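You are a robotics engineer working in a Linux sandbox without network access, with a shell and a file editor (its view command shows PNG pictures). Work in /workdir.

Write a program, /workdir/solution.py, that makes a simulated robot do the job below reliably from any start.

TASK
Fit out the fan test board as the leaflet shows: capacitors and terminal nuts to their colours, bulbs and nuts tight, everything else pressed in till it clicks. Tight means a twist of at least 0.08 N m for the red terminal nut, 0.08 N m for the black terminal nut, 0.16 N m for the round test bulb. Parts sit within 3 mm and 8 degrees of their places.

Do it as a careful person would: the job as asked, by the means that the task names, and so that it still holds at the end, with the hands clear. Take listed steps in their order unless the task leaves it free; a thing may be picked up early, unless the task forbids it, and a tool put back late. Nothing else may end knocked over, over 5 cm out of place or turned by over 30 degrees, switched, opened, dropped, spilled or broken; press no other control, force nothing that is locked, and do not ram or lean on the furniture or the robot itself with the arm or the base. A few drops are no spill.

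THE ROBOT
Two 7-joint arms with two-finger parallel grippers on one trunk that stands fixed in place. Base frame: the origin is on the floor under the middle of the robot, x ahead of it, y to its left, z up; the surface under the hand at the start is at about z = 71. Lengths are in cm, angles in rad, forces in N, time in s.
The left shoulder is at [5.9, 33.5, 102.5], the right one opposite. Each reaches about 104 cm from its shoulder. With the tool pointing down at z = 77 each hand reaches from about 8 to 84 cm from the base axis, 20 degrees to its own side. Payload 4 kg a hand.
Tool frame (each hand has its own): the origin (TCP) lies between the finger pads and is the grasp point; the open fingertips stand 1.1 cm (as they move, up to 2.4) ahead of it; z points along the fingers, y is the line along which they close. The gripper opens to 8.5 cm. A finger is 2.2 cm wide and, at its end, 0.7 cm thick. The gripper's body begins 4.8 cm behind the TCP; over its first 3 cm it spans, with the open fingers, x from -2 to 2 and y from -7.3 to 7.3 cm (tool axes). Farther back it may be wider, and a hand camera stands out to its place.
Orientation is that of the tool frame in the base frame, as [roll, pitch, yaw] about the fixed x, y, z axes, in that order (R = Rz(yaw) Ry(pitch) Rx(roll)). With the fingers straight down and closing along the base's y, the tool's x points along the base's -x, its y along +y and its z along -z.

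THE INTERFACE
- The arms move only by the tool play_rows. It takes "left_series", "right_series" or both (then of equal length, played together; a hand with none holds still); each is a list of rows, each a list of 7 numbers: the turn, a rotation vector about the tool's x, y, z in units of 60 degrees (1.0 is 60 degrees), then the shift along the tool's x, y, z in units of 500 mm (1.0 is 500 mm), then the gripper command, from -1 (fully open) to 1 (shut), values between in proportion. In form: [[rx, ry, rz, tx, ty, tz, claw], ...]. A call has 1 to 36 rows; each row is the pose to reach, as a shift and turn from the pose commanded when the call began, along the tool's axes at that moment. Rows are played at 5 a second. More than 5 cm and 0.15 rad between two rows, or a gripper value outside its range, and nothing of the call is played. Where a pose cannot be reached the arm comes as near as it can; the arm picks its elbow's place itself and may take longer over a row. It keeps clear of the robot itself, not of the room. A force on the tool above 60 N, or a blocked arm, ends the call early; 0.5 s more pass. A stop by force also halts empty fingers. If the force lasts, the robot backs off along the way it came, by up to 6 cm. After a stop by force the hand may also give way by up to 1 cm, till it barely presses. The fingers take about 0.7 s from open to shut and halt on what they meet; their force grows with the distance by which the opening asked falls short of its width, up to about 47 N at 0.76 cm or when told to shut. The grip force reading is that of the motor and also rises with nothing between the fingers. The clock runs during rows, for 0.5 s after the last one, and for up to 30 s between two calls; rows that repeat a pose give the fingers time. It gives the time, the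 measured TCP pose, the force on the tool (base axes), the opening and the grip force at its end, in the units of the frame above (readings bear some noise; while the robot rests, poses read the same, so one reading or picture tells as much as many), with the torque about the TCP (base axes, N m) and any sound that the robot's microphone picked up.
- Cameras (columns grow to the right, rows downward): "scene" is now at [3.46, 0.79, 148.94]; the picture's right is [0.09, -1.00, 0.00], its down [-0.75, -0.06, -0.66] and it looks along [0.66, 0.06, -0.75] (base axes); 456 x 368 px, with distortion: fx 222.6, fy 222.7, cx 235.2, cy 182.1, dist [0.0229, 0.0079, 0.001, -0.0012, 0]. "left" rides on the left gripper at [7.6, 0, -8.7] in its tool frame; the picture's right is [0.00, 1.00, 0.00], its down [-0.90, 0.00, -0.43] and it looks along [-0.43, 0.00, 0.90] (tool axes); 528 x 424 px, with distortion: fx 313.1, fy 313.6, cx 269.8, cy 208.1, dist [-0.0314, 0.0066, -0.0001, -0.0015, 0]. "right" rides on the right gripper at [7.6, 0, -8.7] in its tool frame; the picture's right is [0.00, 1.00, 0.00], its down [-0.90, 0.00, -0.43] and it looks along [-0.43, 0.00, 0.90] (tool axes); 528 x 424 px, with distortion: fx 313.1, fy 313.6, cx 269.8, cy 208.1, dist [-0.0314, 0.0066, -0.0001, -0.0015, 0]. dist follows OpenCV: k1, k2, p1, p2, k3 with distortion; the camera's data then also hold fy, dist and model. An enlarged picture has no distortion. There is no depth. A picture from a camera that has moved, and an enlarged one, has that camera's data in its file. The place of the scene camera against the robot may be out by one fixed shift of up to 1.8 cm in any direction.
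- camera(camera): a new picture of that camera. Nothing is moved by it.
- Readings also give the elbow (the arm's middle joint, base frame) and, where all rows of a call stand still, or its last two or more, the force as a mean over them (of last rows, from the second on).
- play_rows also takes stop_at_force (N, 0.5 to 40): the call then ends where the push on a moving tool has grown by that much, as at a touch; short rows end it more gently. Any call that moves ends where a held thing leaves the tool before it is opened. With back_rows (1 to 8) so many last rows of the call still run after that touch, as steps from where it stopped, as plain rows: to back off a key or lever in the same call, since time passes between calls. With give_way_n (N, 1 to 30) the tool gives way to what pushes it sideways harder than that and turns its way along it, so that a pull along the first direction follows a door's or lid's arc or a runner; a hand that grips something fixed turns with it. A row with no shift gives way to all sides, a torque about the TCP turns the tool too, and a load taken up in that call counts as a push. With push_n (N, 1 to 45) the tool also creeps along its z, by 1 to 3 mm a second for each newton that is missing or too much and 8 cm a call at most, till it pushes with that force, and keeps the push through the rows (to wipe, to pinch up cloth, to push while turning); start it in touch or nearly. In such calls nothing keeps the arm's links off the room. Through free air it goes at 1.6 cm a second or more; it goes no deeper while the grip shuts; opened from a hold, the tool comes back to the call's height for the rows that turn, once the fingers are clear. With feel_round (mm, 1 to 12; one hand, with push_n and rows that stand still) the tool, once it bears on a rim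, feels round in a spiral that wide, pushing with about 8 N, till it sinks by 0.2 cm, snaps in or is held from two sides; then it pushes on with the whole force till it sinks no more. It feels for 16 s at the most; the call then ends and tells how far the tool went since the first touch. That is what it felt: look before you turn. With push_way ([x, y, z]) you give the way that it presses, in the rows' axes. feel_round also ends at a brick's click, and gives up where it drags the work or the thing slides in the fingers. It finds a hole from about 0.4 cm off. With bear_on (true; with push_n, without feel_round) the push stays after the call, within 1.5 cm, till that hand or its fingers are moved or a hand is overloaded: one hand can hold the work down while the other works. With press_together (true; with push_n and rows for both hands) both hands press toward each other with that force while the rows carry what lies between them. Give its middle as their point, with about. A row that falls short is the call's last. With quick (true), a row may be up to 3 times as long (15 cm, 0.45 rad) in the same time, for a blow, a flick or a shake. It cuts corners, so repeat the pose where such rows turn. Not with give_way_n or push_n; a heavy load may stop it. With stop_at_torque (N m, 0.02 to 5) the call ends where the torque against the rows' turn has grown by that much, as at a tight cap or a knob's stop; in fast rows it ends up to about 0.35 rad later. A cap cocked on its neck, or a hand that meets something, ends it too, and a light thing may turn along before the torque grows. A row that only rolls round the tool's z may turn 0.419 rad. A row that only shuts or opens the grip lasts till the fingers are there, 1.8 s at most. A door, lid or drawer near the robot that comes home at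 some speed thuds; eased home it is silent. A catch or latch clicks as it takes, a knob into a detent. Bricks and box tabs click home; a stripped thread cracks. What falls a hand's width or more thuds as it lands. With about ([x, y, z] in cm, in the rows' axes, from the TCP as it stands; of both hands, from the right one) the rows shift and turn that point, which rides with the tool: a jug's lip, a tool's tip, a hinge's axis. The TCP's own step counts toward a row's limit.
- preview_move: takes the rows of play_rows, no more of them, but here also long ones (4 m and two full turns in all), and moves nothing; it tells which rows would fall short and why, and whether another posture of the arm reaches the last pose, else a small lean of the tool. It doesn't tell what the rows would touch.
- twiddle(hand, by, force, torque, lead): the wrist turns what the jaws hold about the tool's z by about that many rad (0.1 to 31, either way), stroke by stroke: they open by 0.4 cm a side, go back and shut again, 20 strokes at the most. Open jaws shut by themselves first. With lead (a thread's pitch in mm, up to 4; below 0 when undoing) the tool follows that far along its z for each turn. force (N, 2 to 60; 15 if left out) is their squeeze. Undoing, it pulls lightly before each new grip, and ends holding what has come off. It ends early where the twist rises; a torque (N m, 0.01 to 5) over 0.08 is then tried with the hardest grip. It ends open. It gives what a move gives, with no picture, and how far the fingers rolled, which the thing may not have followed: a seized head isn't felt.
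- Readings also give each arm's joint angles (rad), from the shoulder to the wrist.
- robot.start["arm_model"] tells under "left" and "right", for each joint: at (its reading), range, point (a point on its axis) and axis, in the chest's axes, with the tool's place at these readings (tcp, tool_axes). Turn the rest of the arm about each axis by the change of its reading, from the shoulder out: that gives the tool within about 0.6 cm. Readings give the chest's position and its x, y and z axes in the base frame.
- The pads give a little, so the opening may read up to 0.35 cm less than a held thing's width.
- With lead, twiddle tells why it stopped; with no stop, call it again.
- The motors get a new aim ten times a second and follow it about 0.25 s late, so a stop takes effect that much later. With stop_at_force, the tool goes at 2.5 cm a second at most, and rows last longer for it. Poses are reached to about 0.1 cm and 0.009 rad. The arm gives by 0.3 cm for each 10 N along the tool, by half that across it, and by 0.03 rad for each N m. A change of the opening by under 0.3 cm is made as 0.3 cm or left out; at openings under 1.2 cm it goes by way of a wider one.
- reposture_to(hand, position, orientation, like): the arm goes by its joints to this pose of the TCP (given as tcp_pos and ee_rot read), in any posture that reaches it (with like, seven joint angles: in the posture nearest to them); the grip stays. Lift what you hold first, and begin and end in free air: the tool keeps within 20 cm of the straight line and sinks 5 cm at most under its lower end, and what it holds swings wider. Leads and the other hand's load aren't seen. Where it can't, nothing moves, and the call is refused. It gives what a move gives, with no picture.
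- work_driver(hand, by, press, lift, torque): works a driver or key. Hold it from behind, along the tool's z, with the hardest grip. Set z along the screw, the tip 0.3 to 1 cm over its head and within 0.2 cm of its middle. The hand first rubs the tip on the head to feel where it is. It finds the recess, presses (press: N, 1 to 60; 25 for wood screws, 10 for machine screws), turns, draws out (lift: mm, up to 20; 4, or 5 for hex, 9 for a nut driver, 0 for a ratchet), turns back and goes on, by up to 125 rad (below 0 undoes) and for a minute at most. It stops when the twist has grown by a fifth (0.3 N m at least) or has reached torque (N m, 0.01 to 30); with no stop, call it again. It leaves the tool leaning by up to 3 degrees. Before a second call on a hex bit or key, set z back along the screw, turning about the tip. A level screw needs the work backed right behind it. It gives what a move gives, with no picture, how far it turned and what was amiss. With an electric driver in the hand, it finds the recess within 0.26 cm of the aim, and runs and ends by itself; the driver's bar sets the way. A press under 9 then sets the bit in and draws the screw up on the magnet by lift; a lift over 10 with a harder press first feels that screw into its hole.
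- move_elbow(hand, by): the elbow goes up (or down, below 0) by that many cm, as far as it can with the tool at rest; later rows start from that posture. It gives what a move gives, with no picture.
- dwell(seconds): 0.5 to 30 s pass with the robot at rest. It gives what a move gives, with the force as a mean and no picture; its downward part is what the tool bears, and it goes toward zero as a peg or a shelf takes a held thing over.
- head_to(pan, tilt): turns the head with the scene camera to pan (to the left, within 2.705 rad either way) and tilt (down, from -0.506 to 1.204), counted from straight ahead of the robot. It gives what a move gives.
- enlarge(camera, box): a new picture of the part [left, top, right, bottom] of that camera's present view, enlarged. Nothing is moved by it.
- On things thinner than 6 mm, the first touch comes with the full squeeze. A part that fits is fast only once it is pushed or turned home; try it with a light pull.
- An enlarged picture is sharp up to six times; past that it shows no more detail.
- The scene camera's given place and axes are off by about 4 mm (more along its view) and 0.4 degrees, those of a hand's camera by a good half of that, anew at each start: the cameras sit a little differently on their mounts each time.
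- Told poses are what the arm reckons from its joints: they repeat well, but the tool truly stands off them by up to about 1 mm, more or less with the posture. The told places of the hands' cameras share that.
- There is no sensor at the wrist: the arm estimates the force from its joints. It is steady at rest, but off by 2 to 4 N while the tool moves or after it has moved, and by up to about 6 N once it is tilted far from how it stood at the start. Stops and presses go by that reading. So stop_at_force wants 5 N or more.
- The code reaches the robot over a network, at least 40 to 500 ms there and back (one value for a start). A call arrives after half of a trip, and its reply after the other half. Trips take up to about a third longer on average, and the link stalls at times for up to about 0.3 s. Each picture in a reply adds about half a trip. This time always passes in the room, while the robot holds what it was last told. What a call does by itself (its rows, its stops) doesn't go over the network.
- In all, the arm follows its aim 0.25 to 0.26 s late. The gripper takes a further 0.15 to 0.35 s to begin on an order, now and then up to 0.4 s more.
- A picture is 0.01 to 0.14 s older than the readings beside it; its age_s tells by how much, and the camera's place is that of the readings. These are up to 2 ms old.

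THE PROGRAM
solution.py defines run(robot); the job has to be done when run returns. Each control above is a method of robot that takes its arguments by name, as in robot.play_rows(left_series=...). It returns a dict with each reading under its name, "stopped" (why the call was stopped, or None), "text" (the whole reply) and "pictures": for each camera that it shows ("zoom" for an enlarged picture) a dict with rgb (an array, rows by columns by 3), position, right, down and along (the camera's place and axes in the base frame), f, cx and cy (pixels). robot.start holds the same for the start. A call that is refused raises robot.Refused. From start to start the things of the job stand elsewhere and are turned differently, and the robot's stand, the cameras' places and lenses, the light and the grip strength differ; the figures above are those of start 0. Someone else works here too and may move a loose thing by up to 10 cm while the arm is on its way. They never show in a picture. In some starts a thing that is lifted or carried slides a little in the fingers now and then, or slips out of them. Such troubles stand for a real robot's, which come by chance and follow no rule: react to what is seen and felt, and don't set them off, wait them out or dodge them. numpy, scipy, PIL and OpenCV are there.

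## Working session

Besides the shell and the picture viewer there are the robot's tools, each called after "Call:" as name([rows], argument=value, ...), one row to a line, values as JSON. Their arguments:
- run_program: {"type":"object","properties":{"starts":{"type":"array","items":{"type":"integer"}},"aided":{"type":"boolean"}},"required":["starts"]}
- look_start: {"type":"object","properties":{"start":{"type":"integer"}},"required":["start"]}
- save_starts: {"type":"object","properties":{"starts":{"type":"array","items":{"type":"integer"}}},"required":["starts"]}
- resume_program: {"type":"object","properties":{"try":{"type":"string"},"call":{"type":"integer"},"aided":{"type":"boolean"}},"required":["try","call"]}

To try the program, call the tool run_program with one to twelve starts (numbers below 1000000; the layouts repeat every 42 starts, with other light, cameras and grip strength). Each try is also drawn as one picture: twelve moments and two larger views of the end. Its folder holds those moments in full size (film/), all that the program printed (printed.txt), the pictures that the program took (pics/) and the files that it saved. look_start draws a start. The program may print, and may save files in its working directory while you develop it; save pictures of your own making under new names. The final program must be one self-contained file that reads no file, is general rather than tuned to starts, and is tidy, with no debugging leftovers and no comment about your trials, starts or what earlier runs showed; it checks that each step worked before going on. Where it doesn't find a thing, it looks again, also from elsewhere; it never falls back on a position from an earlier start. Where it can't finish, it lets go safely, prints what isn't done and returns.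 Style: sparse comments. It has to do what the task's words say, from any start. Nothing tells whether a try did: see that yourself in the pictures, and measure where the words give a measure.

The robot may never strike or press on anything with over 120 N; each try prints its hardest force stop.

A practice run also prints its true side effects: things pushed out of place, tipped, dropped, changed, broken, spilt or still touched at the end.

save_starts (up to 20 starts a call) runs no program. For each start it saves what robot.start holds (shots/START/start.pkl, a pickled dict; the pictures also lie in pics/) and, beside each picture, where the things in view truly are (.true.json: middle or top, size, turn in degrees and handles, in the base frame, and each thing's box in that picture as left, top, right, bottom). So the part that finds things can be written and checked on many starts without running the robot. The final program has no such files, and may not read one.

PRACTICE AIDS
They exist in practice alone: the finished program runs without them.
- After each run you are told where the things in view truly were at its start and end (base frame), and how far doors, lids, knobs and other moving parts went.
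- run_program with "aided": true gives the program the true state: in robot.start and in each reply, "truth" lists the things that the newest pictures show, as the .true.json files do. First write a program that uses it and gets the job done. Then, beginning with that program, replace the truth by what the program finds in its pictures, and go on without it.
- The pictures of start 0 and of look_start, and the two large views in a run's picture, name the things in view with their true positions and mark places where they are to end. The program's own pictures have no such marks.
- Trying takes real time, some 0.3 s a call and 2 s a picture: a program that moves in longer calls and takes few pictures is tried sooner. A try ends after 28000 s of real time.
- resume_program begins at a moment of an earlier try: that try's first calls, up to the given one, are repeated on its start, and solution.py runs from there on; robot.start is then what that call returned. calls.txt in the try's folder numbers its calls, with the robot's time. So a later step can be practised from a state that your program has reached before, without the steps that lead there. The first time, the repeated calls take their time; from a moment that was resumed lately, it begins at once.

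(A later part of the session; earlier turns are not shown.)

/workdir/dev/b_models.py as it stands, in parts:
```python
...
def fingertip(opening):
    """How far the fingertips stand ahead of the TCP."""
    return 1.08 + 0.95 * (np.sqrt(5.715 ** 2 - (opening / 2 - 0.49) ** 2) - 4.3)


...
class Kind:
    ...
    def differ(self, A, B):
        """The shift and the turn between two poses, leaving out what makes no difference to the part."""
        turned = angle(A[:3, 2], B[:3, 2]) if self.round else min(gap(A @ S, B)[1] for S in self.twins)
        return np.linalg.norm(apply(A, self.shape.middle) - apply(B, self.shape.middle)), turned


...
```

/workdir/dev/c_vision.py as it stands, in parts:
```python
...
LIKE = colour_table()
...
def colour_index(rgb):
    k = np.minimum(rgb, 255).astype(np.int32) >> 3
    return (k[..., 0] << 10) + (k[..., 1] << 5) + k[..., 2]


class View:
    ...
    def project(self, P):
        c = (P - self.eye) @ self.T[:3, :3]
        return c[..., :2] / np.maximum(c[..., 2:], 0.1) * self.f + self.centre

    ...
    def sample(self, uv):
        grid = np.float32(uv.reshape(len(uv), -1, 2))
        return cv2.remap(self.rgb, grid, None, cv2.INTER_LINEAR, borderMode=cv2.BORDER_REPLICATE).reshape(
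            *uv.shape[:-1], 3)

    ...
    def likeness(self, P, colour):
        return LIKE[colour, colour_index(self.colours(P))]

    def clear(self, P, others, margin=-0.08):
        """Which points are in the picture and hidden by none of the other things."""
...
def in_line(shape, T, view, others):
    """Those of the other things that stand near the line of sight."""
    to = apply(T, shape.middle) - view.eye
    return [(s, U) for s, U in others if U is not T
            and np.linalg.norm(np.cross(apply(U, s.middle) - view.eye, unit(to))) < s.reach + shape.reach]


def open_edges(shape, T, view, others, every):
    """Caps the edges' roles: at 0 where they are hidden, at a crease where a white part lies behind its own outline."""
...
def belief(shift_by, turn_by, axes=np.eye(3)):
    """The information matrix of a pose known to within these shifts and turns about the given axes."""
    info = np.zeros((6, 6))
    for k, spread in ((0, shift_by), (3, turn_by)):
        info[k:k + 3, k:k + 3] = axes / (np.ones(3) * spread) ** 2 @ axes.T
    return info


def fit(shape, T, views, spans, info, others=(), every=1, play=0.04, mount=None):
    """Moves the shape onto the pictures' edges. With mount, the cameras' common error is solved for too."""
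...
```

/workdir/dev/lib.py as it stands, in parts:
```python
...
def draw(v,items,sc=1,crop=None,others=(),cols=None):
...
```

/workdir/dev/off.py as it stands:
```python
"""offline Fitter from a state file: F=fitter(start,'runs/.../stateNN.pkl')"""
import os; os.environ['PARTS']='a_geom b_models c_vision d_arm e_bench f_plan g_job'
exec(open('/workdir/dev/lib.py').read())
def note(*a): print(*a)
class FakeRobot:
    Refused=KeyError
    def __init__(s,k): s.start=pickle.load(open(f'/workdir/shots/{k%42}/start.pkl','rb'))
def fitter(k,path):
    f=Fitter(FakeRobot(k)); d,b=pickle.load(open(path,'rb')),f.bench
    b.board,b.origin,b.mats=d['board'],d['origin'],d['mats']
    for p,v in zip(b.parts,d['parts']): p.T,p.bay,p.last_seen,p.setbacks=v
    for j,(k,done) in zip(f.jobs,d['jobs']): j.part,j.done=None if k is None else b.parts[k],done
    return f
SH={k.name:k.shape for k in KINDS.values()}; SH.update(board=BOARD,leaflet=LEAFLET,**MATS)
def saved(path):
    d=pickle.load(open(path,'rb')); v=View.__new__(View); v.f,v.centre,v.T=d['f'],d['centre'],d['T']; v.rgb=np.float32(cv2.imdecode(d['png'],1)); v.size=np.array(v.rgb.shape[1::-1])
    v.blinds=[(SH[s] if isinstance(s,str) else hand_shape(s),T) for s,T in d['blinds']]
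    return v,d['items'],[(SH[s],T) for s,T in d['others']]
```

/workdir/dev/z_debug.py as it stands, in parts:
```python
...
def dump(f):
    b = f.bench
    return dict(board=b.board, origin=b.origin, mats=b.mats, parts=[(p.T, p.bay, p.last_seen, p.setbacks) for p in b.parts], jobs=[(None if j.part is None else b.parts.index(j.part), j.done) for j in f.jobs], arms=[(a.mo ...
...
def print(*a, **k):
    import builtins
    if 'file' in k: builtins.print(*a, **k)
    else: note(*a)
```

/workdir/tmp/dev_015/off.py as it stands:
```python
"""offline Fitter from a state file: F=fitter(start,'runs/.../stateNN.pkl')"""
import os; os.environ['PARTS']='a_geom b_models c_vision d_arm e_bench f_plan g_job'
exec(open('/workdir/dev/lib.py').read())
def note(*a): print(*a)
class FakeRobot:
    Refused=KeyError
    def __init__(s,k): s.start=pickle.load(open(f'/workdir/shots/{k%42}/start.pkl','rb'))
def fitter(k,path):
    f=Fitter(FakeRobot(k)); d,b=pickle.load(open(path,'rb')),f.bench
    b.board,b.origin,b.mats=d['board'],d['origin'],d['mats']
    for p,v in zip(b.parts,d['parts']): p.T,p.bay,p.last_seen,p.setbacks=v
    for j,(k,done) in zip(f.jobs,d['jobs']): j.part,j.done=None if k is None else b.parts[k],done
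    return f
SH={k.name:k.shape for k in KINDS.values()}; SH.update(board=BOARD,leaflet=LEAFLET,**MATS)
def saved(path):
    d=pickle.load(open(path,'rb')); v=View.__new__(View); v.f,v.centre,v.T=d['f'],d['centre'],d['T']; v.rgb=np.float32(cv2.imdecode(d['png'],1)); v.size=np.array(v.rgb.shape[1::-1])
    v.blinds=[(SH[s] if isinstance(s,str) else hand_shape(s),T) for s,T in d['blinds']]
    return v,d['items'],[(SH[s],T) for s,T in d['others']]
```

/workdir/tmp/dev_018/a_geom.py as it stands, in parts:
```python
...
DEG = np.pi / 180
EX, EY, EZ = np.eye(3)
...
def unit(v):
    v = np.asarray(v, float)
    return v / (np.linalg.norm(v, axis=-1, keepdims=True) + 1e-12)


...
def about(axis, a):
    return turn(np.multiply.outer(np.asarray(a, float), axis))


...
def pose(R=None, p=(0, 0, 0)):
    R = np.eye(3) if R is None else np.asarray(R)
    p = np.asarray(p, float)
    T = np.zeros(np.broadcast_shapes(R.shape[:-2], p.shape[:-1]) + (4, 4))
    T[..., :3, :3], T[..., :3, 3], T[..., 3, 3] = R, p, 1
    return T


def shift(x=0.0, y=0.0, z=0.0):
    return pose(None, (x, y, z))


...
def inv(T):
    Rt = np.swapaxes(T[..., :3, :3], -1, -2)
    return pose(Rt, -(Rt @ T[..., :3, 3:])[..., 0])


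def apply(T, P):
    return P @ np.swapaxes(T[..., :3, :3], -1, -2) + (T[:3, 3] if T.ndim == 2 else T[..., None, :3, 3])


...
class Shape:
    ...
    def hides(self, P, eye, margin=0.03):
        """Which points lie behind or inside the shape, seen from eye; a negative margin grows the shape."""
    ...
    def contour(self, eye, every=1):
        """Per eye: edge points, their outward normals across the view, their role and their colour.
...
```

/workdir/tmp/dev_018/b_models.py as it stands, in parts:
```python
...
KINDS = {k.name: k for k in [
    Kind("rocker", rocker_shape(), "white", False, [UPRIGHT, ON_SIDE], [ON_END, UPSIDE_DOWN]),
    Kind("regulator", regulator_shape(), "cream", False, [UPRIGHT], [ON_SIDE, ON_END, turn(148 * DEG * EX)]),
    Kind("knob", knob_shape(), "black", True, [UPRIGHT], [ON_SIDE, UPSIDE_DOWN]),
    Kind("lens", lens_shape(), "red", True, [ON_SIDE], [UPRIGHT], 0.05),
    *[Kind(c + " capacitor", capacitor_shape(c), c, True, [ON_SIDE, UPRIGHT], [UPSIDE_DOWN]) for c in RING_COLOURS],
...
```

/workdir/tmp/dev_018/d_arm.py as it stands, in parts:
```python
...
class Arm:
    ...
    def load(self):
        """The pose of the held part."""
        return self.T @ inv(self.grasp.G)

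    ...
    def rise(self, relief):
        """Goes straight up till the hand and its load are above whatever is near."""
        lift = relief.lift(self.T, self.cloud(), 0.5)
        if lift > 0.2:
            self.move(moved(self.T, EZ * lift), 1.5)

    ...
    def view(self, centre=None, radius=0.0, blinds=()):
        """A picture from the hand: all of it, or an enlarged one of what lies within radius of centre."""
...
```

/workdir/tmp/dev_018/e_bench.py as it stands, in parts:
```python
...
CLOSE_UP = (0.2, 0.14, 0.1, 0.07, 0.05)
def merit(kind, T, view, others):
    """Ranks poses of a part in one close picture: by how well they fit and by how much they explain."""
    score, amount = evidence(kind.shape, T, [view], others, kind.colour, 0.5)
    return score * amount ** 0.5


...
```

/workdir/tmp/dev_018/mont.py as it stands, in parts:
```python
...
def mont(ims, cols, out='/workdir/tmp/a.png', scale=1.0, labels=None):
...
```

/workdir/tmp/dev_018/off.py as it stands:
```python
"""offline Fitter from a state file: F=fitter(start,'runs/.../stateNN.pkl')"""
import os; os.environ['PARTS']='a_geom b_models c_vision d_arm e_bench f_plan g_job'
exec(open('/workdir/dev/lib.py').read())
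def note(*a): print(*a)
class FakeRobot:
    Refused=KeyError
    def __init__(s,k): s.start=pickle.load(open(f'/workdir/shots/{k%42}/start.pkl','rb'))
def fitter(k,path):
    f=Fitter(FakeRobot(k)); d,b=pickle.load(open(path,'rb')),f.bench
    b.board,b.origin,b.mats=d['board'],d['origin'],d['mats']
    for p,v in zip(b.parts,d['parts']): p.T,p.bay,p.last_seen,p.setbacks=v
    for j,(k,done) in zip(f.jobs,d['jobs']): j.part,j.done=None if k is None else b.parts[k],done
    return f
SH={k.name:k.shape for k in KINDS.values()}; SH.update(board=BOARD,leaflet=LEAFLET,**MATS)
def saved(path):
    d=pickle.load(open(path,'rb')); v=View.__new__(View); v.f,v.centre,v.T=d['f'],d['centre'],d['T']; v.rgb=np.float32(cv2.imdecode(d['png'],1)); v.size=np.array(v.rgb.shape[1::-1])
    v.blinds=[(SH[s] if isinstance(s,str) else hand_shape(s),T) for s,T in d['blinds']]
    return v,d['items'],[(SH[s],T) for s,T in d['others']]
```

View /workdir/tmp/a.png

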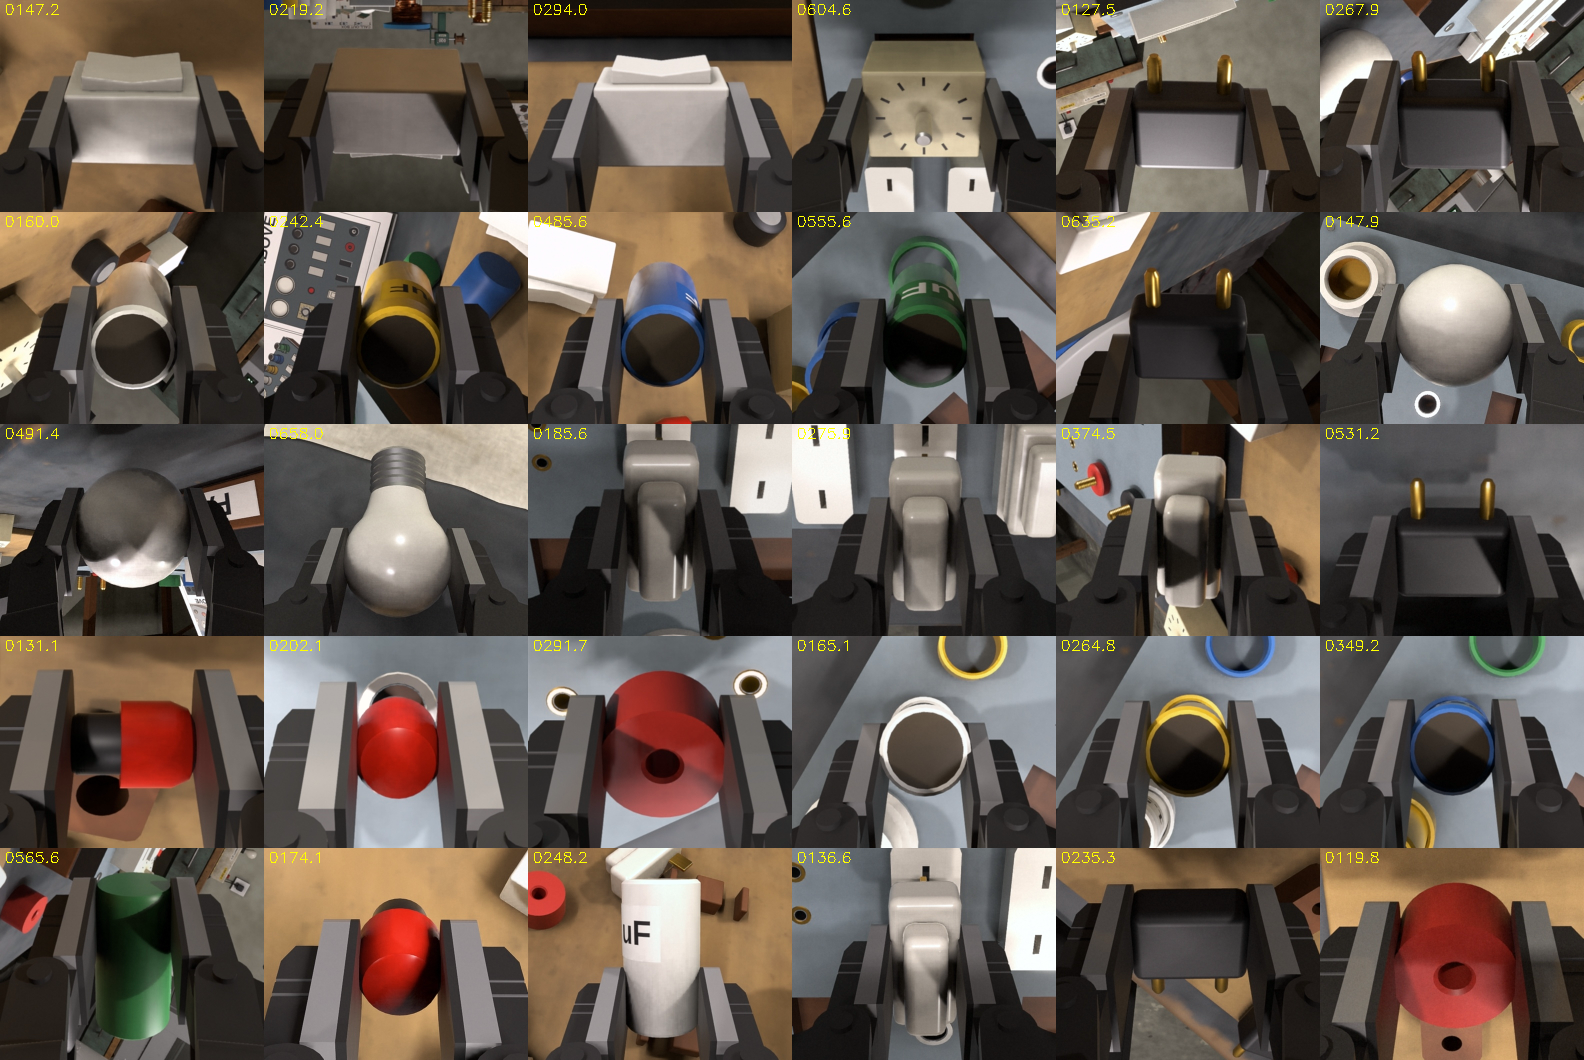

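```bash
cd /workdir; cat > tmp/v1.py <<'E'
# candidate cache for in-hand scoring
import os; os.environ['OMP_NUM_THREADS']='1'; os.environ['OPENBLAS_NUM_THREADS']='1'
exec(open('/workdir/dev/off.py').read())
cv2.setNumThreads(1)
H=pickle.load(open('data/hands.pkl','rb')); part=int(sys.argv[1]); out={}
for n,(path,name,Tt,tool,w) in enumerate(H):
    if n%2!=part or name=='bulb': continue
    rng=np.random.default_rng(n); kind=KINDS[name]; shape=kind.shape; view,_,others=saved(path); axes=tool[:3,:3]
    tight=belief((0.1,0.06,0.15),(0.015,0.025,0.015),axes); loose=belief((0.4,0.06,0.4),(0.015,0.25,0.015),axes)
    pivot=tool@shift(z=fingertip(w)-0.6); cases=[]
    for c in range(3):
        a=rng.uniform(0,6.28); r=rng.uniform(.25,.9)*(c>0)+0.05; rot=rng.normal()*DEG+(c==2)*rng.choice([-1,1])*rng.uniform(6,25)*DEG
        bel=pivot@pose(about(EY,rot),(r*np.cos(a),0,r*np.sin(a)))@inv(pivot)@Tt
        stayed=fit(shape,bel,[view],CLOSE_UP,tight,others,play=0.005)
        tries=[pivot@pose(about(EY,a*DEG),(x,0,z))@inv(pivot)@bel for a in (0,-16,16,-35,35) for x,z in ((0,0),(0,0.6),(0.6,0),(-0.6,0),(0,-0.6))]
        tries=[fit(shape,T,[view],(0.45,0.3,0.2),loose,others,2,0.005) for T in tries]; u=[]
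        for T in tries:
            if all(np.any(np.greater(kind.differ(T,U),(0.12,0.05))) for U in u): u.append(T)
        cases.append((bel,stayed,[fit(shape,T,[view],CLOSE_UP[1:],loose,others,play=0.005) for T in u]))
    out[n]=cases
pickle.dump(out,open(f'tmp/cand{part}.pkl','wb'))
E
time (python3 tmp/v1.py 0 & python3 tmp/v1.py 1; wait)
```

```text
real	1m10.007s
user	2m18.848s
sys	0m0.187s
```

```bash
cd /workdir; cat > tmp/v2.py <<'E'
import os; os.environ['OMP_NUM_THREADS']='1'; os.environ['OPENBLAS_NUM_THREADS']='1'
exec(open('/workdir/dev/off.py').read())
cv2.setNumThreads(1)
H=pickle.load(open('data/hands.pkl','rb')); part=int(sys.argv[1]); C=pickle.load(open(f'tmp/cand{part}.pkl','rb'))
def raw(kind,T,view,others,tool):
    shape=kind.shape; near,eye=in_line(shape,T,view,others),apply(inv(T),view.eye)
    P,M,role,hue=shape.contour(eye); role=np.minimum(role,open_edges(shape,T,view,near,1)); u=role>0
    P,M,role,hue=P[u],M[u],role[u],hue[u]; X,M=apply(T,P),M@T[:3,:3].T
    if len(X)<3: return None
    pixel=np.linalg.norm(X-view.eye,axis=1).mean()/view.f; step=max(pixel,0.02)
    s=np.arange(-8,9)*step; uv=view.project(X); across=(view.project(X+0.01*M)-uv)*100; along=unit(across[:,::-1]*[1,-1])*2.5*step/pixel
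    line=uv[:,None]+across[:,None]*s[:,None]
    pr=view.sample(line[:,None]+along[:,None,None]*np.array([-1,0,1])[:,None,None])
    like=LIKE[hue[:,None],colour_index(pr.mean(1))]
    S,h2=shape.skin[:,:3],shape.skin[:,6].astype(int); facing=(unit(eye-S)*shape.skin[:,3:6]).sum(1)
    use=(facing>0.15)&~shape.hides(S+unit(eye-S)*0.1,eye)&view.clear(apply(T,S),near)
    return dict(pr=np.float16(pr),like=np.float16(like),role=role,hue=hue,side=np.abs(M@tool[:3,1]),step=step,sw=(facing*shape.skin[:,7])[use],sl=view.likeness(apply(T,S[use]),h2[use]),merit=merit(kind,T,view,others),T=T)
out={}
for n,cases in C.items():
    path,name,Tt,tool,w=H[n]; kind=KINDS[name]; view,_,others=saved(path)
    out[n]=[(bel,[raw(kind,T,view,others,tool) for T in [st]+c]) for bel,st,c in cases]
pickle.dump(out,open(f'tmp/rawf{part}.pkl','wb'))
E
time (python3 tmp/v2.py 0 & python3 tmp/v2.py 1; wait); ls -la tmp/rawf*
cat > tmp/v3.py <<'E'
exec(open('/workdir/dev/off.py').read())
H=pickle.load(open('data/hands.pkl','rb')); R={}
for p in (0,1): R.update(pickle.load(open(f'tmp/rawf{p}.pkl','rb')))
def supp(r,lo=0.012,hi=0.06,tol=0.05):
    pr=np.float32(r['pr']); m=pr.mean(1); g=m[:,2:]-m[:,:-2]; rise=np.linalg.norm(g,axis=-1); h=np.linalg.norm(pr[:,2,1:-1]-pr[:,0,1:-1],axis=-1)*0.4
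    a,b,c=rise[:,2:-4],rise[:,3:-3],rise[:,4:-2]; con=b/(m[:,4:-4].mean(-1)+30); s=np.arange(-4,5)*r['step']
    ori=b**2/(b**2+(3*h[:,3:-3])**2+1e-9)
    v=((b>=c)&(b>a))*((con-lo)/hi).clip(0,1)*ori*np.exp(-(s/tol)**2)
    like=np.float32(r['like']); inner=like[:,1:6].max(1); outer=like[:,11:16].min(1)
    return v.max(1),inner,outer
def err(n,T):
    return KINDS[H[n][1]].differ(H[n][2],T)
def good(n,T):
    d=err(n,T); return d[0]<0.15 and d[1]<0.07
if __name__=='__main__':
  for c in range(3):
    print(c,'stayed ok',np.mean([good(n,R[n][c][1][0]['T']) for n in R if R[n][c][1][0]]),'any ok',np.mean([any(good(n,r['T']) for r in R[n][c][1] if r) for n in R]),'merit ok',np.mean([good(n,max((r for r in R[n][c][1] if r),key=lambda r:r['merit'])['T']) for n in R]))
  import collections; st=collections.defaultdict(list)
  for n in R:
    for r in R[n][0][1]:
        if r:
            v,i,o=supp(r)
            for role in (1,2,3):
                for sd in (0,1):
                    u=(r['role']==role)&((r['side']>0.8)==sd)
                    if u.any(): st[(KINDS[H[n][1]].family,role,sd,good(n,r['T']))].append((v[u].mean(),i[u].mean(),o[u].mean(),u.sum()))
  for k in sorted(st):
    if k[3] and k[:3]+(False,) in st: print(k[:3],np.mean(st[k],0),np.mean(st[k[:3]+(False,)],0))
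E
python3 tmp/v3.py
```

```text
-rw-r--r-- 1 agent agent 160643749 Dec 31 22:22 tmp/rawf0.pkl
-rw-r--r-- 1 agent agent 162393932 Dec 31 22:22 tmp/rawf1.pkl
0 stayed ok 1.0 any ok 1.0 merit ok 0.6158536585365854
1 stayed ok 0.0 any ok 0.8475609756097561 merit ok 0.5914634146341463
2 stayed ok 0.0 any ok 0.8475609756097561 merit ok 0.6036585365853658
('capacitor', 1, 0) [ 0.55  0.56  0.6  20.55] [ 0.36  0.52  0.42 20.26]
('capacitor', 1, 1) [ 0.65  0.26  0.3  10.47] [ 0.43  0.41  0.24 10.14]
('capacitor', 2, 0) [ 0.91  0.98  0.11 16.94] [ 0.5   0.75  0.27 17.74]
('capacitor', 2, 1) [ 0.89  0.97  0.22 11.06] [ 0.5   0.75  0.33 10.38]
('capacitor', 3, 0) [ 0.75  0.75  0.14 30.09] [ 0.41  0.63  0.24 25.43]
('capacitor', 3, 1) [ 0.76  0.78  0.13 17.59] [ 0.4   0.64  0.15 20.99]
('fuse', 1, 0) [ 0.67  0.92  0.82 19.45] [ 0.43  0.84  0.68 15.  ]
('fuse', 1, 1) [ 0.67  0.54  0.3  32.28] [ 0.54  0.53  0.29 23.83]
('fuse', 3, 0) [ 0.77  0.86  0.31 22.13] [ 0.6   0.78  0.44 20.76]
('fuse', 3, 1) [ 0.73  0.81  0.24 27.48] [ 0.44  0.65  0.23 25.03]
('knob', 1, 0) [ 0.33  0.99  0.68 35.  ] [ 0.31  0.97  0.75 28.6 ]
('knob', 1, 1) [ 0.25  0.99  0.86 15.12] [ 0.31  0.99  0.78 15.15]
('knob', 2, 0) [ 0.84  0.53  0.05 16.  ] [ 0.39  0.31  0.11 17.8 ]
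('knob', 2, 1) [ 0.87  0.32  0.01 12.  ] [ 0.36  0.24  0.02 10.2 ]
('knob', 3, 0) [ 0.94  0.98  0.26 27.  ] [ 0.68  0.94  0.38 30.03]
('knob', 3, 1) [ 0.65  0.99  0.73 18.35] [ 0.5   0.95  0.7  14.48]
('lens', 1, 0) [ 0.28  0.79  0.59 25.37] [ 0.22  0.71  0.48 23.57]
('lens', 1, 1) [ 0.31  0.62  0.34 13.25] [0.26 0.62 0.34 9.76]
('lens', 3, 0) [ 0.82  0.8   0.12 30.85] [ 0.48  0.64  0.21 27.15]
('lens', 3, 1) [0.65 0.59 0.09 8.08] [0.38 0.57 0.12 8.07]
('link', 1, 0) [ 0.6   0.95  0.78 12.8 ] [ 0.43  0.82  0.69 10.35]
('link', 1, 1) [0.12 0.78 0.26 1.74] [0.18 0.73 0.17 2.62]
('link', 3, 0) [ 0.73  0.83  0.31 20.8 ] [ 0.57  0.84  0.47 18.2 ]
('link', 3, 1) [ 0.66  0.88  0.36 29.16] [ 0.46  0.72  0.34 24.63]
('nut', 1, 0) [ 0.59  0.96  0.73 13.  ] [ 0.31  0.84  0.63 14.39]
('nut', 1, 1) [0.52 0.93 0.38 3.5 ] [0.26 0.78 0.37 2.18]
('nut', 2, 0) [0.76 1.   1.   8.  ] [0.33 1.   1.   9.26]
('nut', 2, 1) [0.75 1.   1.   6.  ] [0.26 1.   1.   5.01]
('nut', 3, 0) [ 0.89  0.76  0.24 27.63] [ 0.4   0.7   0.35 30.23]
('nut', 3, 1) [ 0.73  0.71  0.25 10.76] [0.31 0.54 0.28 8.4 ]
('regulator', 1, 0) [ 0.9   1.    0.86 22.  ] [ 0.27  0.96  0.85 18.16]
('regulator', 3, 0) [ 0.94  0.97  0.19 42.  ] [ 0.51  0.81  0.45 41.26]
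('regulator', 3, 1) [ 0.81  0.96  0.28 41.31] [ 0.35  0.87  0.46 29.32]
('rocker', 1, 0) [ 0.72  0.87  0.61 19.85] [ 0.39  0.84  0.75 18.05]
('rocker', 1, 1) [ 0.64  0.86  0.52 37.  ] [ 0.44  0.83  0.51 29.46]
('rocker', 3, 0) [ 0.88  0.87  0.16 34.24] [ 0.54  0.77  0.37 26.7 ]
('rocker', 3, 1) [ 0.82  0.72  0.13 26.39] [ 0.47  0.78  0.22 20.03]
real	0m39.270s
user	1m16.884s
sys	0m1.071s
```

```bash
cd /workdir; cat > tmp/v4.py <<'E'
__name__='x'; exec(open('tmp/v3.py').read())
import collections
rows=[]
for n in R:
    for c in range(3):
        bel,rs=R[n][c]; kind=KINDS[H[n][1]]; F=[]
        for r in rs:
            if r is None: F.append(None); continue
            v,i,o=supp(r); role=r['role']; f=[]
            sens=np.where(r['side']>0.8,0.5,1.0)
            for u in (role==1,role==2,role==3): f+=[(v*sens)[u].sum(),sens[u].sum()]
            u=role==3; f+=[(v*sens*i)[u].sum(),(v*sens*o)[u].sum(),(sens*i)[u].sum(),(sens*o)[u].sum()]
            f=np.array(f)*kind.shape.step
            f=np.r_[f,r['sw']@r['sl']*(2.2*kind.shape.step)**2,r['sw'].sum()*(2.2*kind.shape.step)**2]
            F.append((f,kind.differ(bel,r['T']),err(n,r['T']),r['merit']))
        rows.append((n,c,F))
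pickle.dump(rows,open('tmp/feat.pkl','wb'))
by=collections.defaultdict(list)
for n,c,F in rows:
    if c: by[KINDS[H[n][1]].family].append(min((f[2] for f in F[1:] if f),key=lambda e:e[0]+2*e[1]))
for k,v in by.items(): print(k,len(v),np.percentile(v,[50,80,95],axis=0).T.ravel())
E
python3 tmp/v4.py
cat > tmp/v5.py <<'E'
import pickle,numpy as np
from scipy.optimize import minimize
np.set_printoptions(suppress=True,precision=2,linewidth=170)
rows=pickle.load(open('tmp/feat.pkl','rb')); H=pickle.load(open('data/hands.pkl','rb'))
D=[]
for n,c,F in rows:
    X=np.array([np.r_[f[0],f[1][0]**2,f[1][1]**2*10,k==0] for k,f in enumerate(F) if f]); e=np.array([f[2] for f in F if f]); y=(e[:,0]<0.2)&(e[:,1]<0.1)
    D.append((n,c,X,y,e))
def loss(w,mask):
    L=0
    for n,c,X,y,e in D:
        if y.any():
            s=X@(w*mask); s-=s.max(); p=np.exp(s); L-=np.log(p[y].sum()/p.sum()+1e-4)*(3 if c==0 else 1)
    return L+0.3*w@w
def rep(w):
    for cc in range(3):
        ok=[];big=[]
        for n,c,X,y,e in D:
            if c==cc: k=(X@w).argmax(); ok.append(y[k]); big.append(e[k,0]>0.4 or e[k,1]>0.25)
        print(cc,np.round(np.mean(ok),3),np.round(np.mean(big),3),end=' | ')
    print()
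names='c_v c_n m_v m_n o_v o_n o_vi o_vo o_i o_o sk sk_n d2 a2 stay'.split()
for drop in ([],['sk','sk_n'],['o_vi','o_vo'],['o_i','o_o'],['o_vi','o_vo','sk','sk_n'],['o_vi','o_vo','o_i','o_o','sk','sk_n']):
    mask=np.array([n not in drop for n in names]); r=minimize(loss,np.zeros(len(names)),args=(mask,),method='L-BFGS-B'); w=r.x*mask
    print(round(r.fun,1),dict(zip(names,w.round(2).tolist()))); rep(w)
E
python3 tmp/v5.py
```

```text
rocker 32 [0.03 0.05 0.14 0.01 0.02 0.05]
regulator 6 [0.01 0.02 0.02 0.   0.   0.  ]
knob 8 [0.05 0.09 0.13 0.01 0.01 0.01]
link 64 [0.09 0.14 0.27 0.02 0.06 0.14]
capacitor 108 [0.03 0.11 0.19 0.01 0.02 0.07]
fuse 58 [0.03 0.06 0.17 0.02 0.06 0.09]
lens 30 [0.04 0.08 0.18 0.01 0.03 0.07]
nut 22 [0.06 0.13 0.18 0.02 0.03 0.04]
196.3 {'c_v': 1.08, 'c_n': 0.65, 'm_v': 2.01, 'm_n': -1.83, 'o_v': 2.12, 'o_n': -1.02, 'o_vi': 0.49, 'o_vo': -0.37, 'o_i': 0.18, 'o_o': -0.63, 'sk': 0.58, 'sk_n': -0.43, 'd2': 0.69, 'a2': -0.54, 'stay': 4.49}
0 0.982 0.012 | 1 0.774 0.073 | 2 0.732 0.152 | 
197.4 {'c_v': 1.09, 'c_n': 0.57, 'm_v': 2.06, 'm_n': -1.78, 'o_v': 2.13, 'o_n': -1.09, 'o_vi': 0.52, 'o_vo': -0.38, 'o_i': 0.25, 'o_o': -0.67, 'sk': 0.0, 'sk_n': 0.0, 'd2': 0.7, 'a2': -0.54, 'stay': 4.48}
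0 0.982 0.012 | 1 0.762 0.079 | 2 0.732 0.146 | 
196.8 {'c_v': 1.04, 'c_n': 0.65, 'm_v': 1.95, 'm_n': -1.83, 'o_v': 2.33, 'o_n': -1.1, 'o_vi': 0.0, 'o_vo': 0.0, 'o_i': 0.42, 'o_o': -0.8, 'sk': 0.6, 'sk_n': -0.42, 'd2': 0.69, 'a2': -0.55, 'stay': 4.43}
0 0.982 0.012 | 1 0.774 0.079 | 2 0.726 0.152 | 
197.3 {'c_v': 1.07, 'c_n': 0.71, 'm_v': 1.98, 'm_n': -1.9, 'o_v': 2.17, 'o_n': -1.13, 'o_vi': 0.69, 'o_vo': -0.82, 'o_i': 0.0, 'o_o': 0.0, 'sk': 0.61, 'sk_n': -0.47, 'd2': 0.76, 'a2': -0.54, 'stay': 4.45}
0 0.97 0.012 | 1 0.774 0.073 | 2 0.713 0.165 | 
197.9 {'c_v': 1.05, 'c_n': 0.55, 'm_v': 1.98, 'm_n': -1.76, 'o_v': 2.36, 'o_n': -1.17, 'o_vi': 0.0, 'o_vo': 0.0, 'o_i': 0.5, 'o_o': -0.86, 'sk': 0.0, 'sk_n': 0.0, 'd2': 0.69, 'a2': -0.56, 'stay': 4.42}
0 0.982 0.012 | 1 0.762 0.079 | 2 0.726 0.152 | 
202.2 {'c_v': 1.04, 'c_n': 0.72, 'm_v': 1.82, 'm_n': -2.0, 'o_v': 2.51, 'o_n': -1.13, 'o_vi': 0.0, 'o_vo': 0.0, 'o_i': 0.0, 'o_o': 0.0, 'sk': 0.0, 'sk_n': 0.0, 'd2': 0.85, 'a2': -0.59, 'stay': 4.33}
0 0.976 0.018 | 1 0.756 0.098 | 2 0.707 0.165 | 
```

```bash
cd /workdir; cat > tmp/v6.py <<'E'
__name__='x'; exec(open('tmp/v3.py').read())
rows=pickle.load(open('tmp/feat.pkl','rb'))
w=np.array([1.5,-0.3,2,-1,2.4,-1.1,0,0,0.5,-0.85,0,0])
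bad=[]
for n,c,F in rows:
    if c: continue
    s=np.array([f[0]@w if f else -99 for f in F]); e=np.array([f[2] if f else (9,9) for f in F]); y=(e[:,0]<0.2)&(e[:,1]<0.1)
    if (~y).any():
        k=np.where(y,-99,s).argmax(); bad.append((s[k]-s[0],n,k,s[0],e[k]))
bad.sort(key=lambda b:-b[0]); print(np.round([b[0] for b in bad],1))
ims=[];lab=[]
for d,n,k,s0,e in bad[:20]:
    v,_,others=saved(H[n][0]); sh=KINDS[H[n][1]].shape
    ims.append(draw(v,[(sh,R[n][0][1][0]['T']),(sh,R[n][0][1][k]['T'])],0.6,cols=[(0,255,0),(0,0,255)])); lab.append(f'{n} {s0:.1f}+{d:.1f} {np.round(e,2)}')
mont(ims,5,labels=lab)
E
python3 tmp/v6.py
```

```text
[  6.5   6.1   5.2   5.    4.6   4.4   4.1   3.4   3.2   2.9   2.8   2.7   2.    1.9   1.9   1.8   1.7   1.7   1.6   1.6   1.6   1.5   1.4   1.4   1.3   1.3   1.2   1.2
   1.1   1.    0.8   0.8   0.8   0.7   0.6   0.6   0.6   0.6   0.5   0.5   0.4   0.4   0.3   0.3   0.3   0.3   0.2   0.2   0.1   0.1   0.   -0.   -0.   -0.1  -0.2  -0.2
  -0.2  -0.2  -0.3  -0.4  -0.5  -0.5  -0.5  -0.5  -0.5  -0.6  -0.6  -0.7  -0.8  -0.8  -0.8  -0.8  -0.9  -0.9  -1.   -1.   -1.   -1.1  -1.1  -1.1  -1.1  -1.2  -1.3  -1.3
  -1.5  -1.5  -1.6  -1.7  -1.7  -1.8  -1.8  -2.   -2.   -2.   -2.1  -2.4  -2.4  -2.5  -2.6  -2.7  -2.8  -3.   -3.1  -3.1  -3.2  -3.2  -3.2  -3.4  -3.4  -3.6  -3.7  -3.8
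  -3.9  -4.2  -4.2  -4.5  -4.7  -4.7  -5.2  -5.4  -5.5  -5.6  -5.8  -6.   -6.1  -6.1  -6.2  -6.2  -6.2  -6.4  -6.4  -6.6  -6.7  -6.8  -7.1  -7.1  -7.1  -7.5  -7.6  -7.6
  -8.1  -8.1  -8.4  -8.6  -9.7  -9.7  -9.8 -10.1 -10.1 -10.4 -10.6 -10.9 -11.  -11.  -11.  -11.2 -11.9 -12.7 -13.8 -13.9 -16.8 -16.9 -17.7]
```

View /workdir/tmp/a.png

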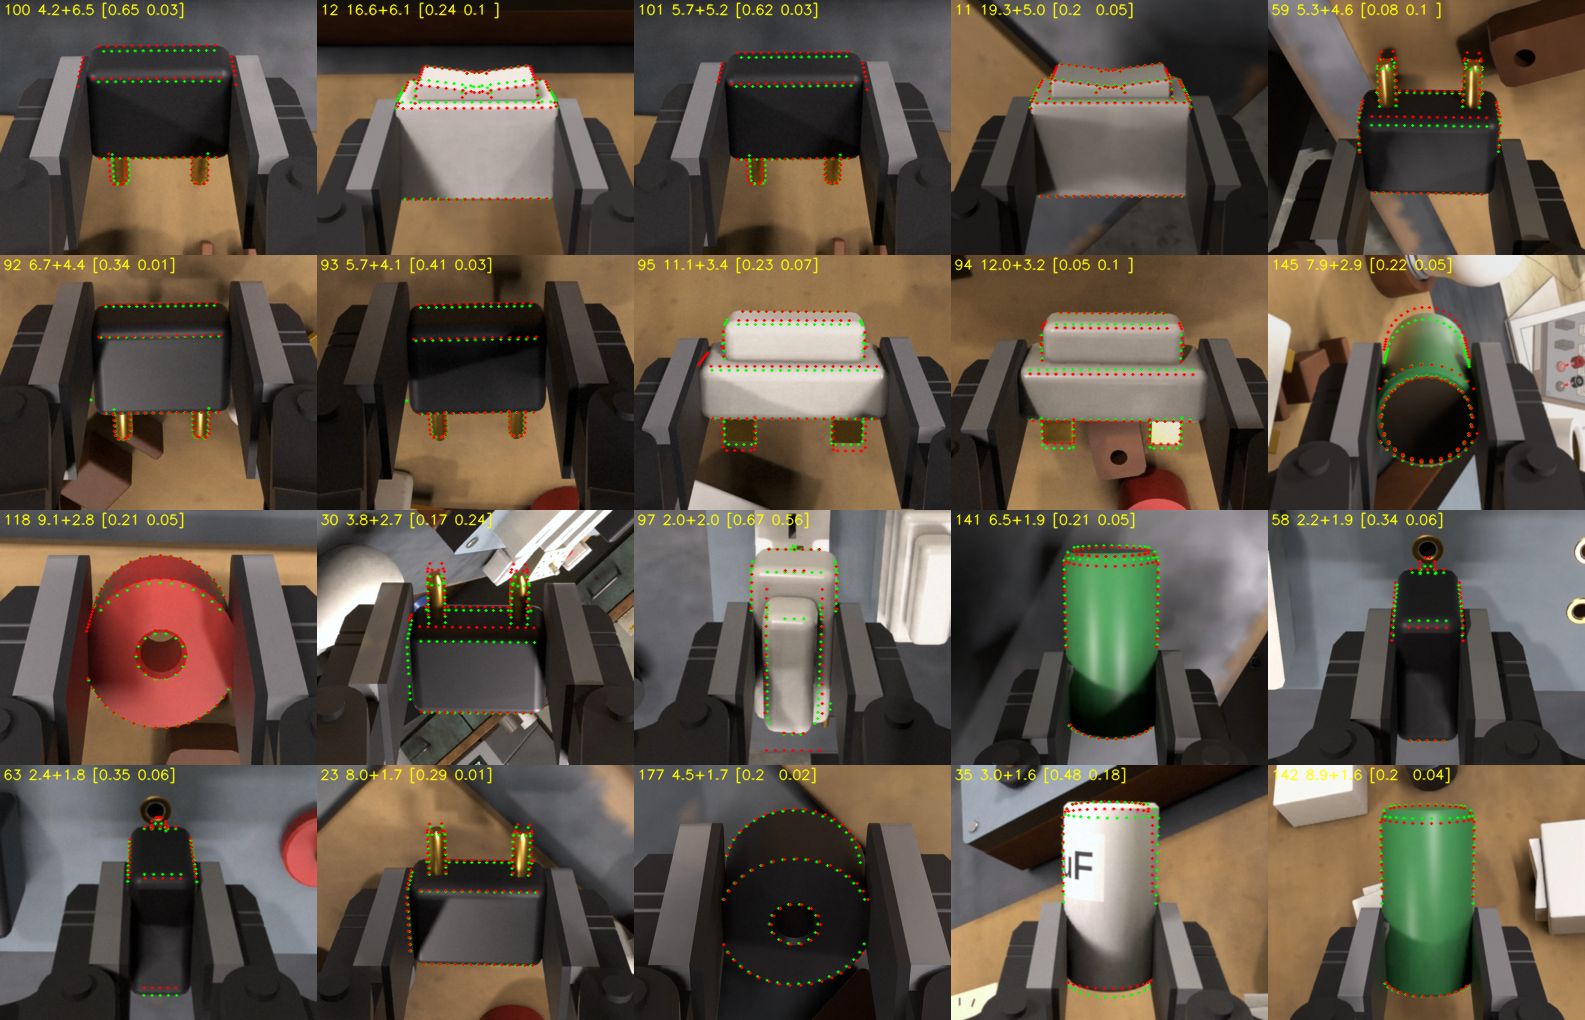

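```bash
cd /workdir; python3 - <<'E'
import pickle
H=pickle.load(open('data/hands.pkl','rb'))
for n in (100,101,92,93,12,11,118,145): print(n,H[n][0],H[n][1],H[n][4])
E
grep -n "" runs/018_start3/log.txt | grep -v "found\|calib" | awk '$2>400' | cut -c1-150 | head -70
```

```text
100 runs/018_start16/dbg/0436.9_048_hand.pkl link 3.2
101 runs/018_start16/dbg/0440.5_049_hand.pkl link 3.2
92 runs/018_start16/dbg/0317.4_035_hand.pkl link 3.2
93 runs/018_start16/dbg/0321.7_036_hand.pkl link 3.2
12 runs/018_start0/dbg/0294.0_043_hand.pkl rocker 4.0
11 runs/018_start0/dbg/0290.1_042_hand.pkl rocker 4.0
118 runs/018_start17/dbg/0261.0_035_hand.pkl red nut 2.5
145 runs/018_start3/dbg/0590.4_071_hand.pkl green capacitor 2.4
136:  402.2     ! right play_rows  {'stops so far': 1}
137:  402.2   in hand 0.71 1.01 [-0.02 -0.    0.01] [-0.   0.3 -0.1]
138:  404.4     ! right play_rows  {'stops so far': 1}
139:  406.8     ! right play_rows stopped in row 8 (right hand): the force on the tool changed by as much as was asked; the commanded pose now l {'sto
140:  407.9     ! right play_rows  {'stops so far': 1}
141:  409.4     ! right play_rows  {'stops so far': 1}
142:  409.4  > pick left 3.8 w 2.4 (array([53.2, -7.8, 73.9]), 'tilt', 15) 0.5
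143:  414.3     ! right play_rows  {'stops so far': 1}
144:  419.3     ! left play_rows  {'stops so far': 1}
145:  419.3   sees 0.14 [0.3  0.01]
146:  419.3 SETBACK the green capacitor is not where it was
147:  424.4     ! left play_rows  {'stops so far': 1}
148:  428.8     ! right play_rows  {'stops so far': 1}
149:  431.6     ! right play_rows  {'stops so far': 1}
150:  433.6     ! right play_rows  {'stops so far': 1}
151:  435.7     ! right play_rows  {'stops so far': 1}
152:  435.7 inspect [52.65 -6.88 71.  ] missing []
153:  435.7  > pick left 3.6 w 2.4 (array([52.2, -5. , 73.9]), 'tilt', 15) 0.5
154:  442.3     ! right play_rows  {'stops so far': 1}
155:  447.0     ! left play_rows  {'stops so far': 1}
156:  447.0   sees 0.69 [0.05 0.03]
157:  448.7     ! left play_rows  {'stops so far': 1}
158:  449.8     ! left play_rows  {'stops so far': 1}
159:  451.9     ! left play_rows  {'stops so far': 1}
160:  453.4     ! left play_rows  {'stops so far': 1}
161:  454.9     ! left play_rows  {'stops so far': 1}
162:  454.9   in hand 0.47 1.08 [0.02 0.04 0.08] [-0.  -0.1  0. ]
163:  454.9  > hand over right 3.1 w 2.4  0.5
164:  459.1     ! left play_rows  {'stops so far': 1}
165:  459.1   in hand 0.62 1.14 [-0.06  0.    0.06] [-0.  -0.2  0.1]
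166:  466.6     ! right play_rows  {'stops so far': 1}
167:  470.6     ! right play_rows  {'stops so far': 1}
168:  470.6   taker sees 0.05 [-0.01  0.17 -0.01]
169:  473.0     ! right play_rows  {'stops so far': 1}
170:  475.2     ! right play_rows  {'stops so far': 1}
171:  476.7     ! right play_rows  {'stops so far': 1}
172:  477.8     ! left play_rows  {'stops so far': 1}
173:  480.3     ! left play_rows  {'stops so far': 1}
174:  485.4     ! left play_rows  {'stops so far': 1}
175:  485.4   in hand 0.71 1.43 [-0.43  0.   -1.01] [155.4  -0.2  90.1]
176:  485.4  > hand over left 4.8 w 2.4  0.5
177:  490.8     ! right play_rows  {'stops so far': 1}
178:  490.8   in hand 0.68 0.98 [ 0.   -0.01  0.  ] [-0. -0. -0.]
179:  497.6     ! left play_rows  {'stops so far': 1}
180:  501.6     ! left play_rows  {'stops so far': 1}
181:  501.6   taker sees 0.02 [0.04 0.03 0.02]
182:  503.8     ! left play_rows  {'stops so far': 1}
183:  505.8     ! left play_rows stopped in row 6 (left hand): the force on the tool changed by as much as was asked; the commanded pose now li {'stop
184:  508.2     ! left play_rows  {'stops so far': 1}
185:  514.1     ! left play_rows  {'stops so far': 1}
186:  514.1 SETBACK the left hand missed the green capacitor
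187:  515.1     ! right play_rows  {'stops so far': 1}
188:  515.1  > set down right 1.0 w 2.4 (array([52.8, -7.4, 75. ]), 'tilt', 45) 0.5
189:  520.7     ! right play_rows  {'stops so far': 1}
190:  520.7   in hand 0.69 1.01 [-0.01  0.01 -0.02] [-0.1 -0.1 -0.1]
191:  523.1     ! right play_rows  {'stops so far': 1}
192:  524.7     ! right play_rows stopped in row 4 (right hand): the force on the tool changed by as much as was asked; the commanded pose now l {'sto
193:  526.0     ! right play_rows  {'stops so far': 1}
194:  527.5     ! right play_rows  {'stops so far': 1}
195:  533.9     ! right play_rows  {'stops so far': 1}
196:  536.8     ! right play_rows  {'stops so far': 1}
197:  538.8     ! right play_rows  {'stops so far': 1}
198:  541.0     ! right play_rows  {'stops so far': 1}
199:  541.0 inspect [52.6  -6.97 71.  ] missing []
200:  541.0  > pick left 5.3 w 2.4 (array([53.3, -8.6, 74.1]), 'tilt', 13) 0.5
201:  547.4     ! right play_rows  {'stops so far': 1}
202:  552.0     ! left play_rows  {'stops so far': 1}
203:  552.0   sees 0.69 [0.06 0.01]
204:  553.9     ! left play_rows  {'stops so far': 1}
205:  555.0     ! left play_rows  {'stops so far': 1}
```

```bash
cd /workdir; grep -v "stops so far': [0-9]*}$" runs/018_start16/log.txt | awk '$1>295 && $1<500' | cut -c1-150; ls runs/018_start16/dbg | awk -F_ '$1>300 && $1<470' | grep pkl | tr '\n' ' '
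```

```text
  295.3 ===== 13 fuse at (-7.2, 13.0) on the board cpu 43 real 393
  295.3   ways [(8.0, 'fuse'), (9.6, 'fuse'), (6.8, 'link'), (10.5, 'red nut')]
  295.3  > shift left 1.6 w 3.2 (array([54.2, 31.6, 74.7]), 'tilt', 4) 0.5
  307.2   sees 0.53 [0.05 0.01]
  317.4   in hand 0.52 1.27 [0.01 0.03 0.03] [ 0.1 -0.1 -0.2]
  317.4  > set down left 0.8 w 3.2 (array([51.6, 27.5, 74.2]), 'tilt', 0) 0.5
  321.7   in hand 0.46 1.11 [-0.01  0.01  0.  ] [ 0.1  0.  -0.2]
  329.6  > pick left 3.7 w 4.6 (array([54.5, 37.3, 74.2]), 'tilt', 13) 0.5
  333.7   sees 0.55 [0.13 0.06]
  343.3   in hand 0.43 1.19 [ 0.    0.02 -0.02] [-0.1  0.2  0.1]
  343.3  > hand over right 3.4 w 2.0  0.5
  349.4   in hand 0.59 1.12 [ 0.01  0.01 -0.  ] [-0.   0.2  0.1]
  357.7   taker sees 0.32 [-0.03 -0.   -0.02]
  374.5   in hand 0.2 1.21 [0.03 0.01 0.06] [-0.   0.   0.1]
  374.5  > insert right 1.2 w 2.0 (array([58.2, 12. , 79.6]), 'tilt', 0) 0.5
  379.3   in hand 0.33 1.14 [-0.   -0.01  0.02] [-0.1  0.   0.1]
  379.3   board 0.53 [ 0.03 -0.    0.  ] -0.2
  382.9   in hand 0.36 1.16 [-0.02 -0.    0.01] [-0.1  0.1  0.1]
  382.9   board 0.42 [-0.01  0.09  0.  ] -0.2
  386.9   aim [-0.   -0.05  0.01] 0.28
  389.5   TOUCH fuse 0.08 of 1.1 [ 0.03 -0.06]
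  403.8   FELT -0.49 [-0.01 -0.11]
  406.3   PUSHED fuse [ 0.08 -0.05  0.03] True
  411.9 ===== 14 link at (-7.2, -0.4) on the board cpu 48 real 526
  411.9  > pick left 3.4 w 3.2 (array([51.6, 28.2, 74.2]), 'tilt', 0) 0.5
  422.1   sees 0.57 [0.11 0.03]
  432.2   in hand 0.45 1.13 [-0.02  0.04 -0.05] [-0.   0.1 -0.1]
  432.2  > hand over right 3.1 w 1.4  0.5
  436.9   in hand 0.5 1.42 [ 0.41 -0.02 -0.48] [-0.   1.2 -0.1]
  436.9  > hand over right 3.1 w 1.4  0.5
  440.5   in hand 0.47 1.03 [ 0.   -0.01 -0.  ] [-0.   0.1 -0.1]
  450.4   taker sees 0.24 [0.06 0.25 0.02]
  465.7   in hand 0.43 1.21 [0.03 0.01 0.05] [ 0.  -0.1  0. ]
  465.7  > insert right 0.4 w 1.4 (array([58.2, -1.4, 78.5]), 'tilt', 0) 0.5
  469.5   in hand 0.5 1.34 [-0.2  -0.01  0.36] [ 0.  -1.8 -0.1]
  469.5  > insert right 0.5 w 1.4 (array([58.3, -1.4, 78.9]), 'tilt', 2) 0.5
  472.0   in hand 0.52 0.97 [ 0.   -0.    0.03] [ 0.1  0.  -0. ]
  472.0   board 0.49 [ 0.04 -0.1  -0.01] -0.1
  475.4   in hand 0.41 1.1 [-0.01  0.    0.01] [0.1 0.1 0. ]
  475.4   board 0.48 [ 0.03 -0.05 -0.  ] -0.1
  479.2   aim [ 0.12  0.09 -0.01] 0.22
  482.0   TOUCH link -0.1 of 1.3 [0.03 0.06]
  490.5   FELT -1.1 [-0.13  0.08]
  493.1   PUSHED link [-0.06  0.08  0.14] False
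  495.4   in hand 0.42 1.07 [-0.01  0.01 -0.04] [0.  0.  0.1]
0307.2_034_pick.pkl 0317.4_035_hand.pkl 0321.7_036_hand.pkl 0333.7_037_pick.pkl 0343.3_038_hand.pkl 0349.4_039_hand.pkl 0357.7_040_taker.pkl 0374.5_041_hand.pkl 0379.3_042_hand.pkl 0379.3_043_board.pkl 0382.9_044_hand.pkl 0382.9_045_board.pkl 0422.1_046_pick.pkl 0432.2_047_hand.pkl 0436.9_048_hand.pkl 0440.5_049_hand.pkl 0450.4_050_taker.pkl 0465.7_051_hand.pkl 0469.5_052_hand.pkl 
```

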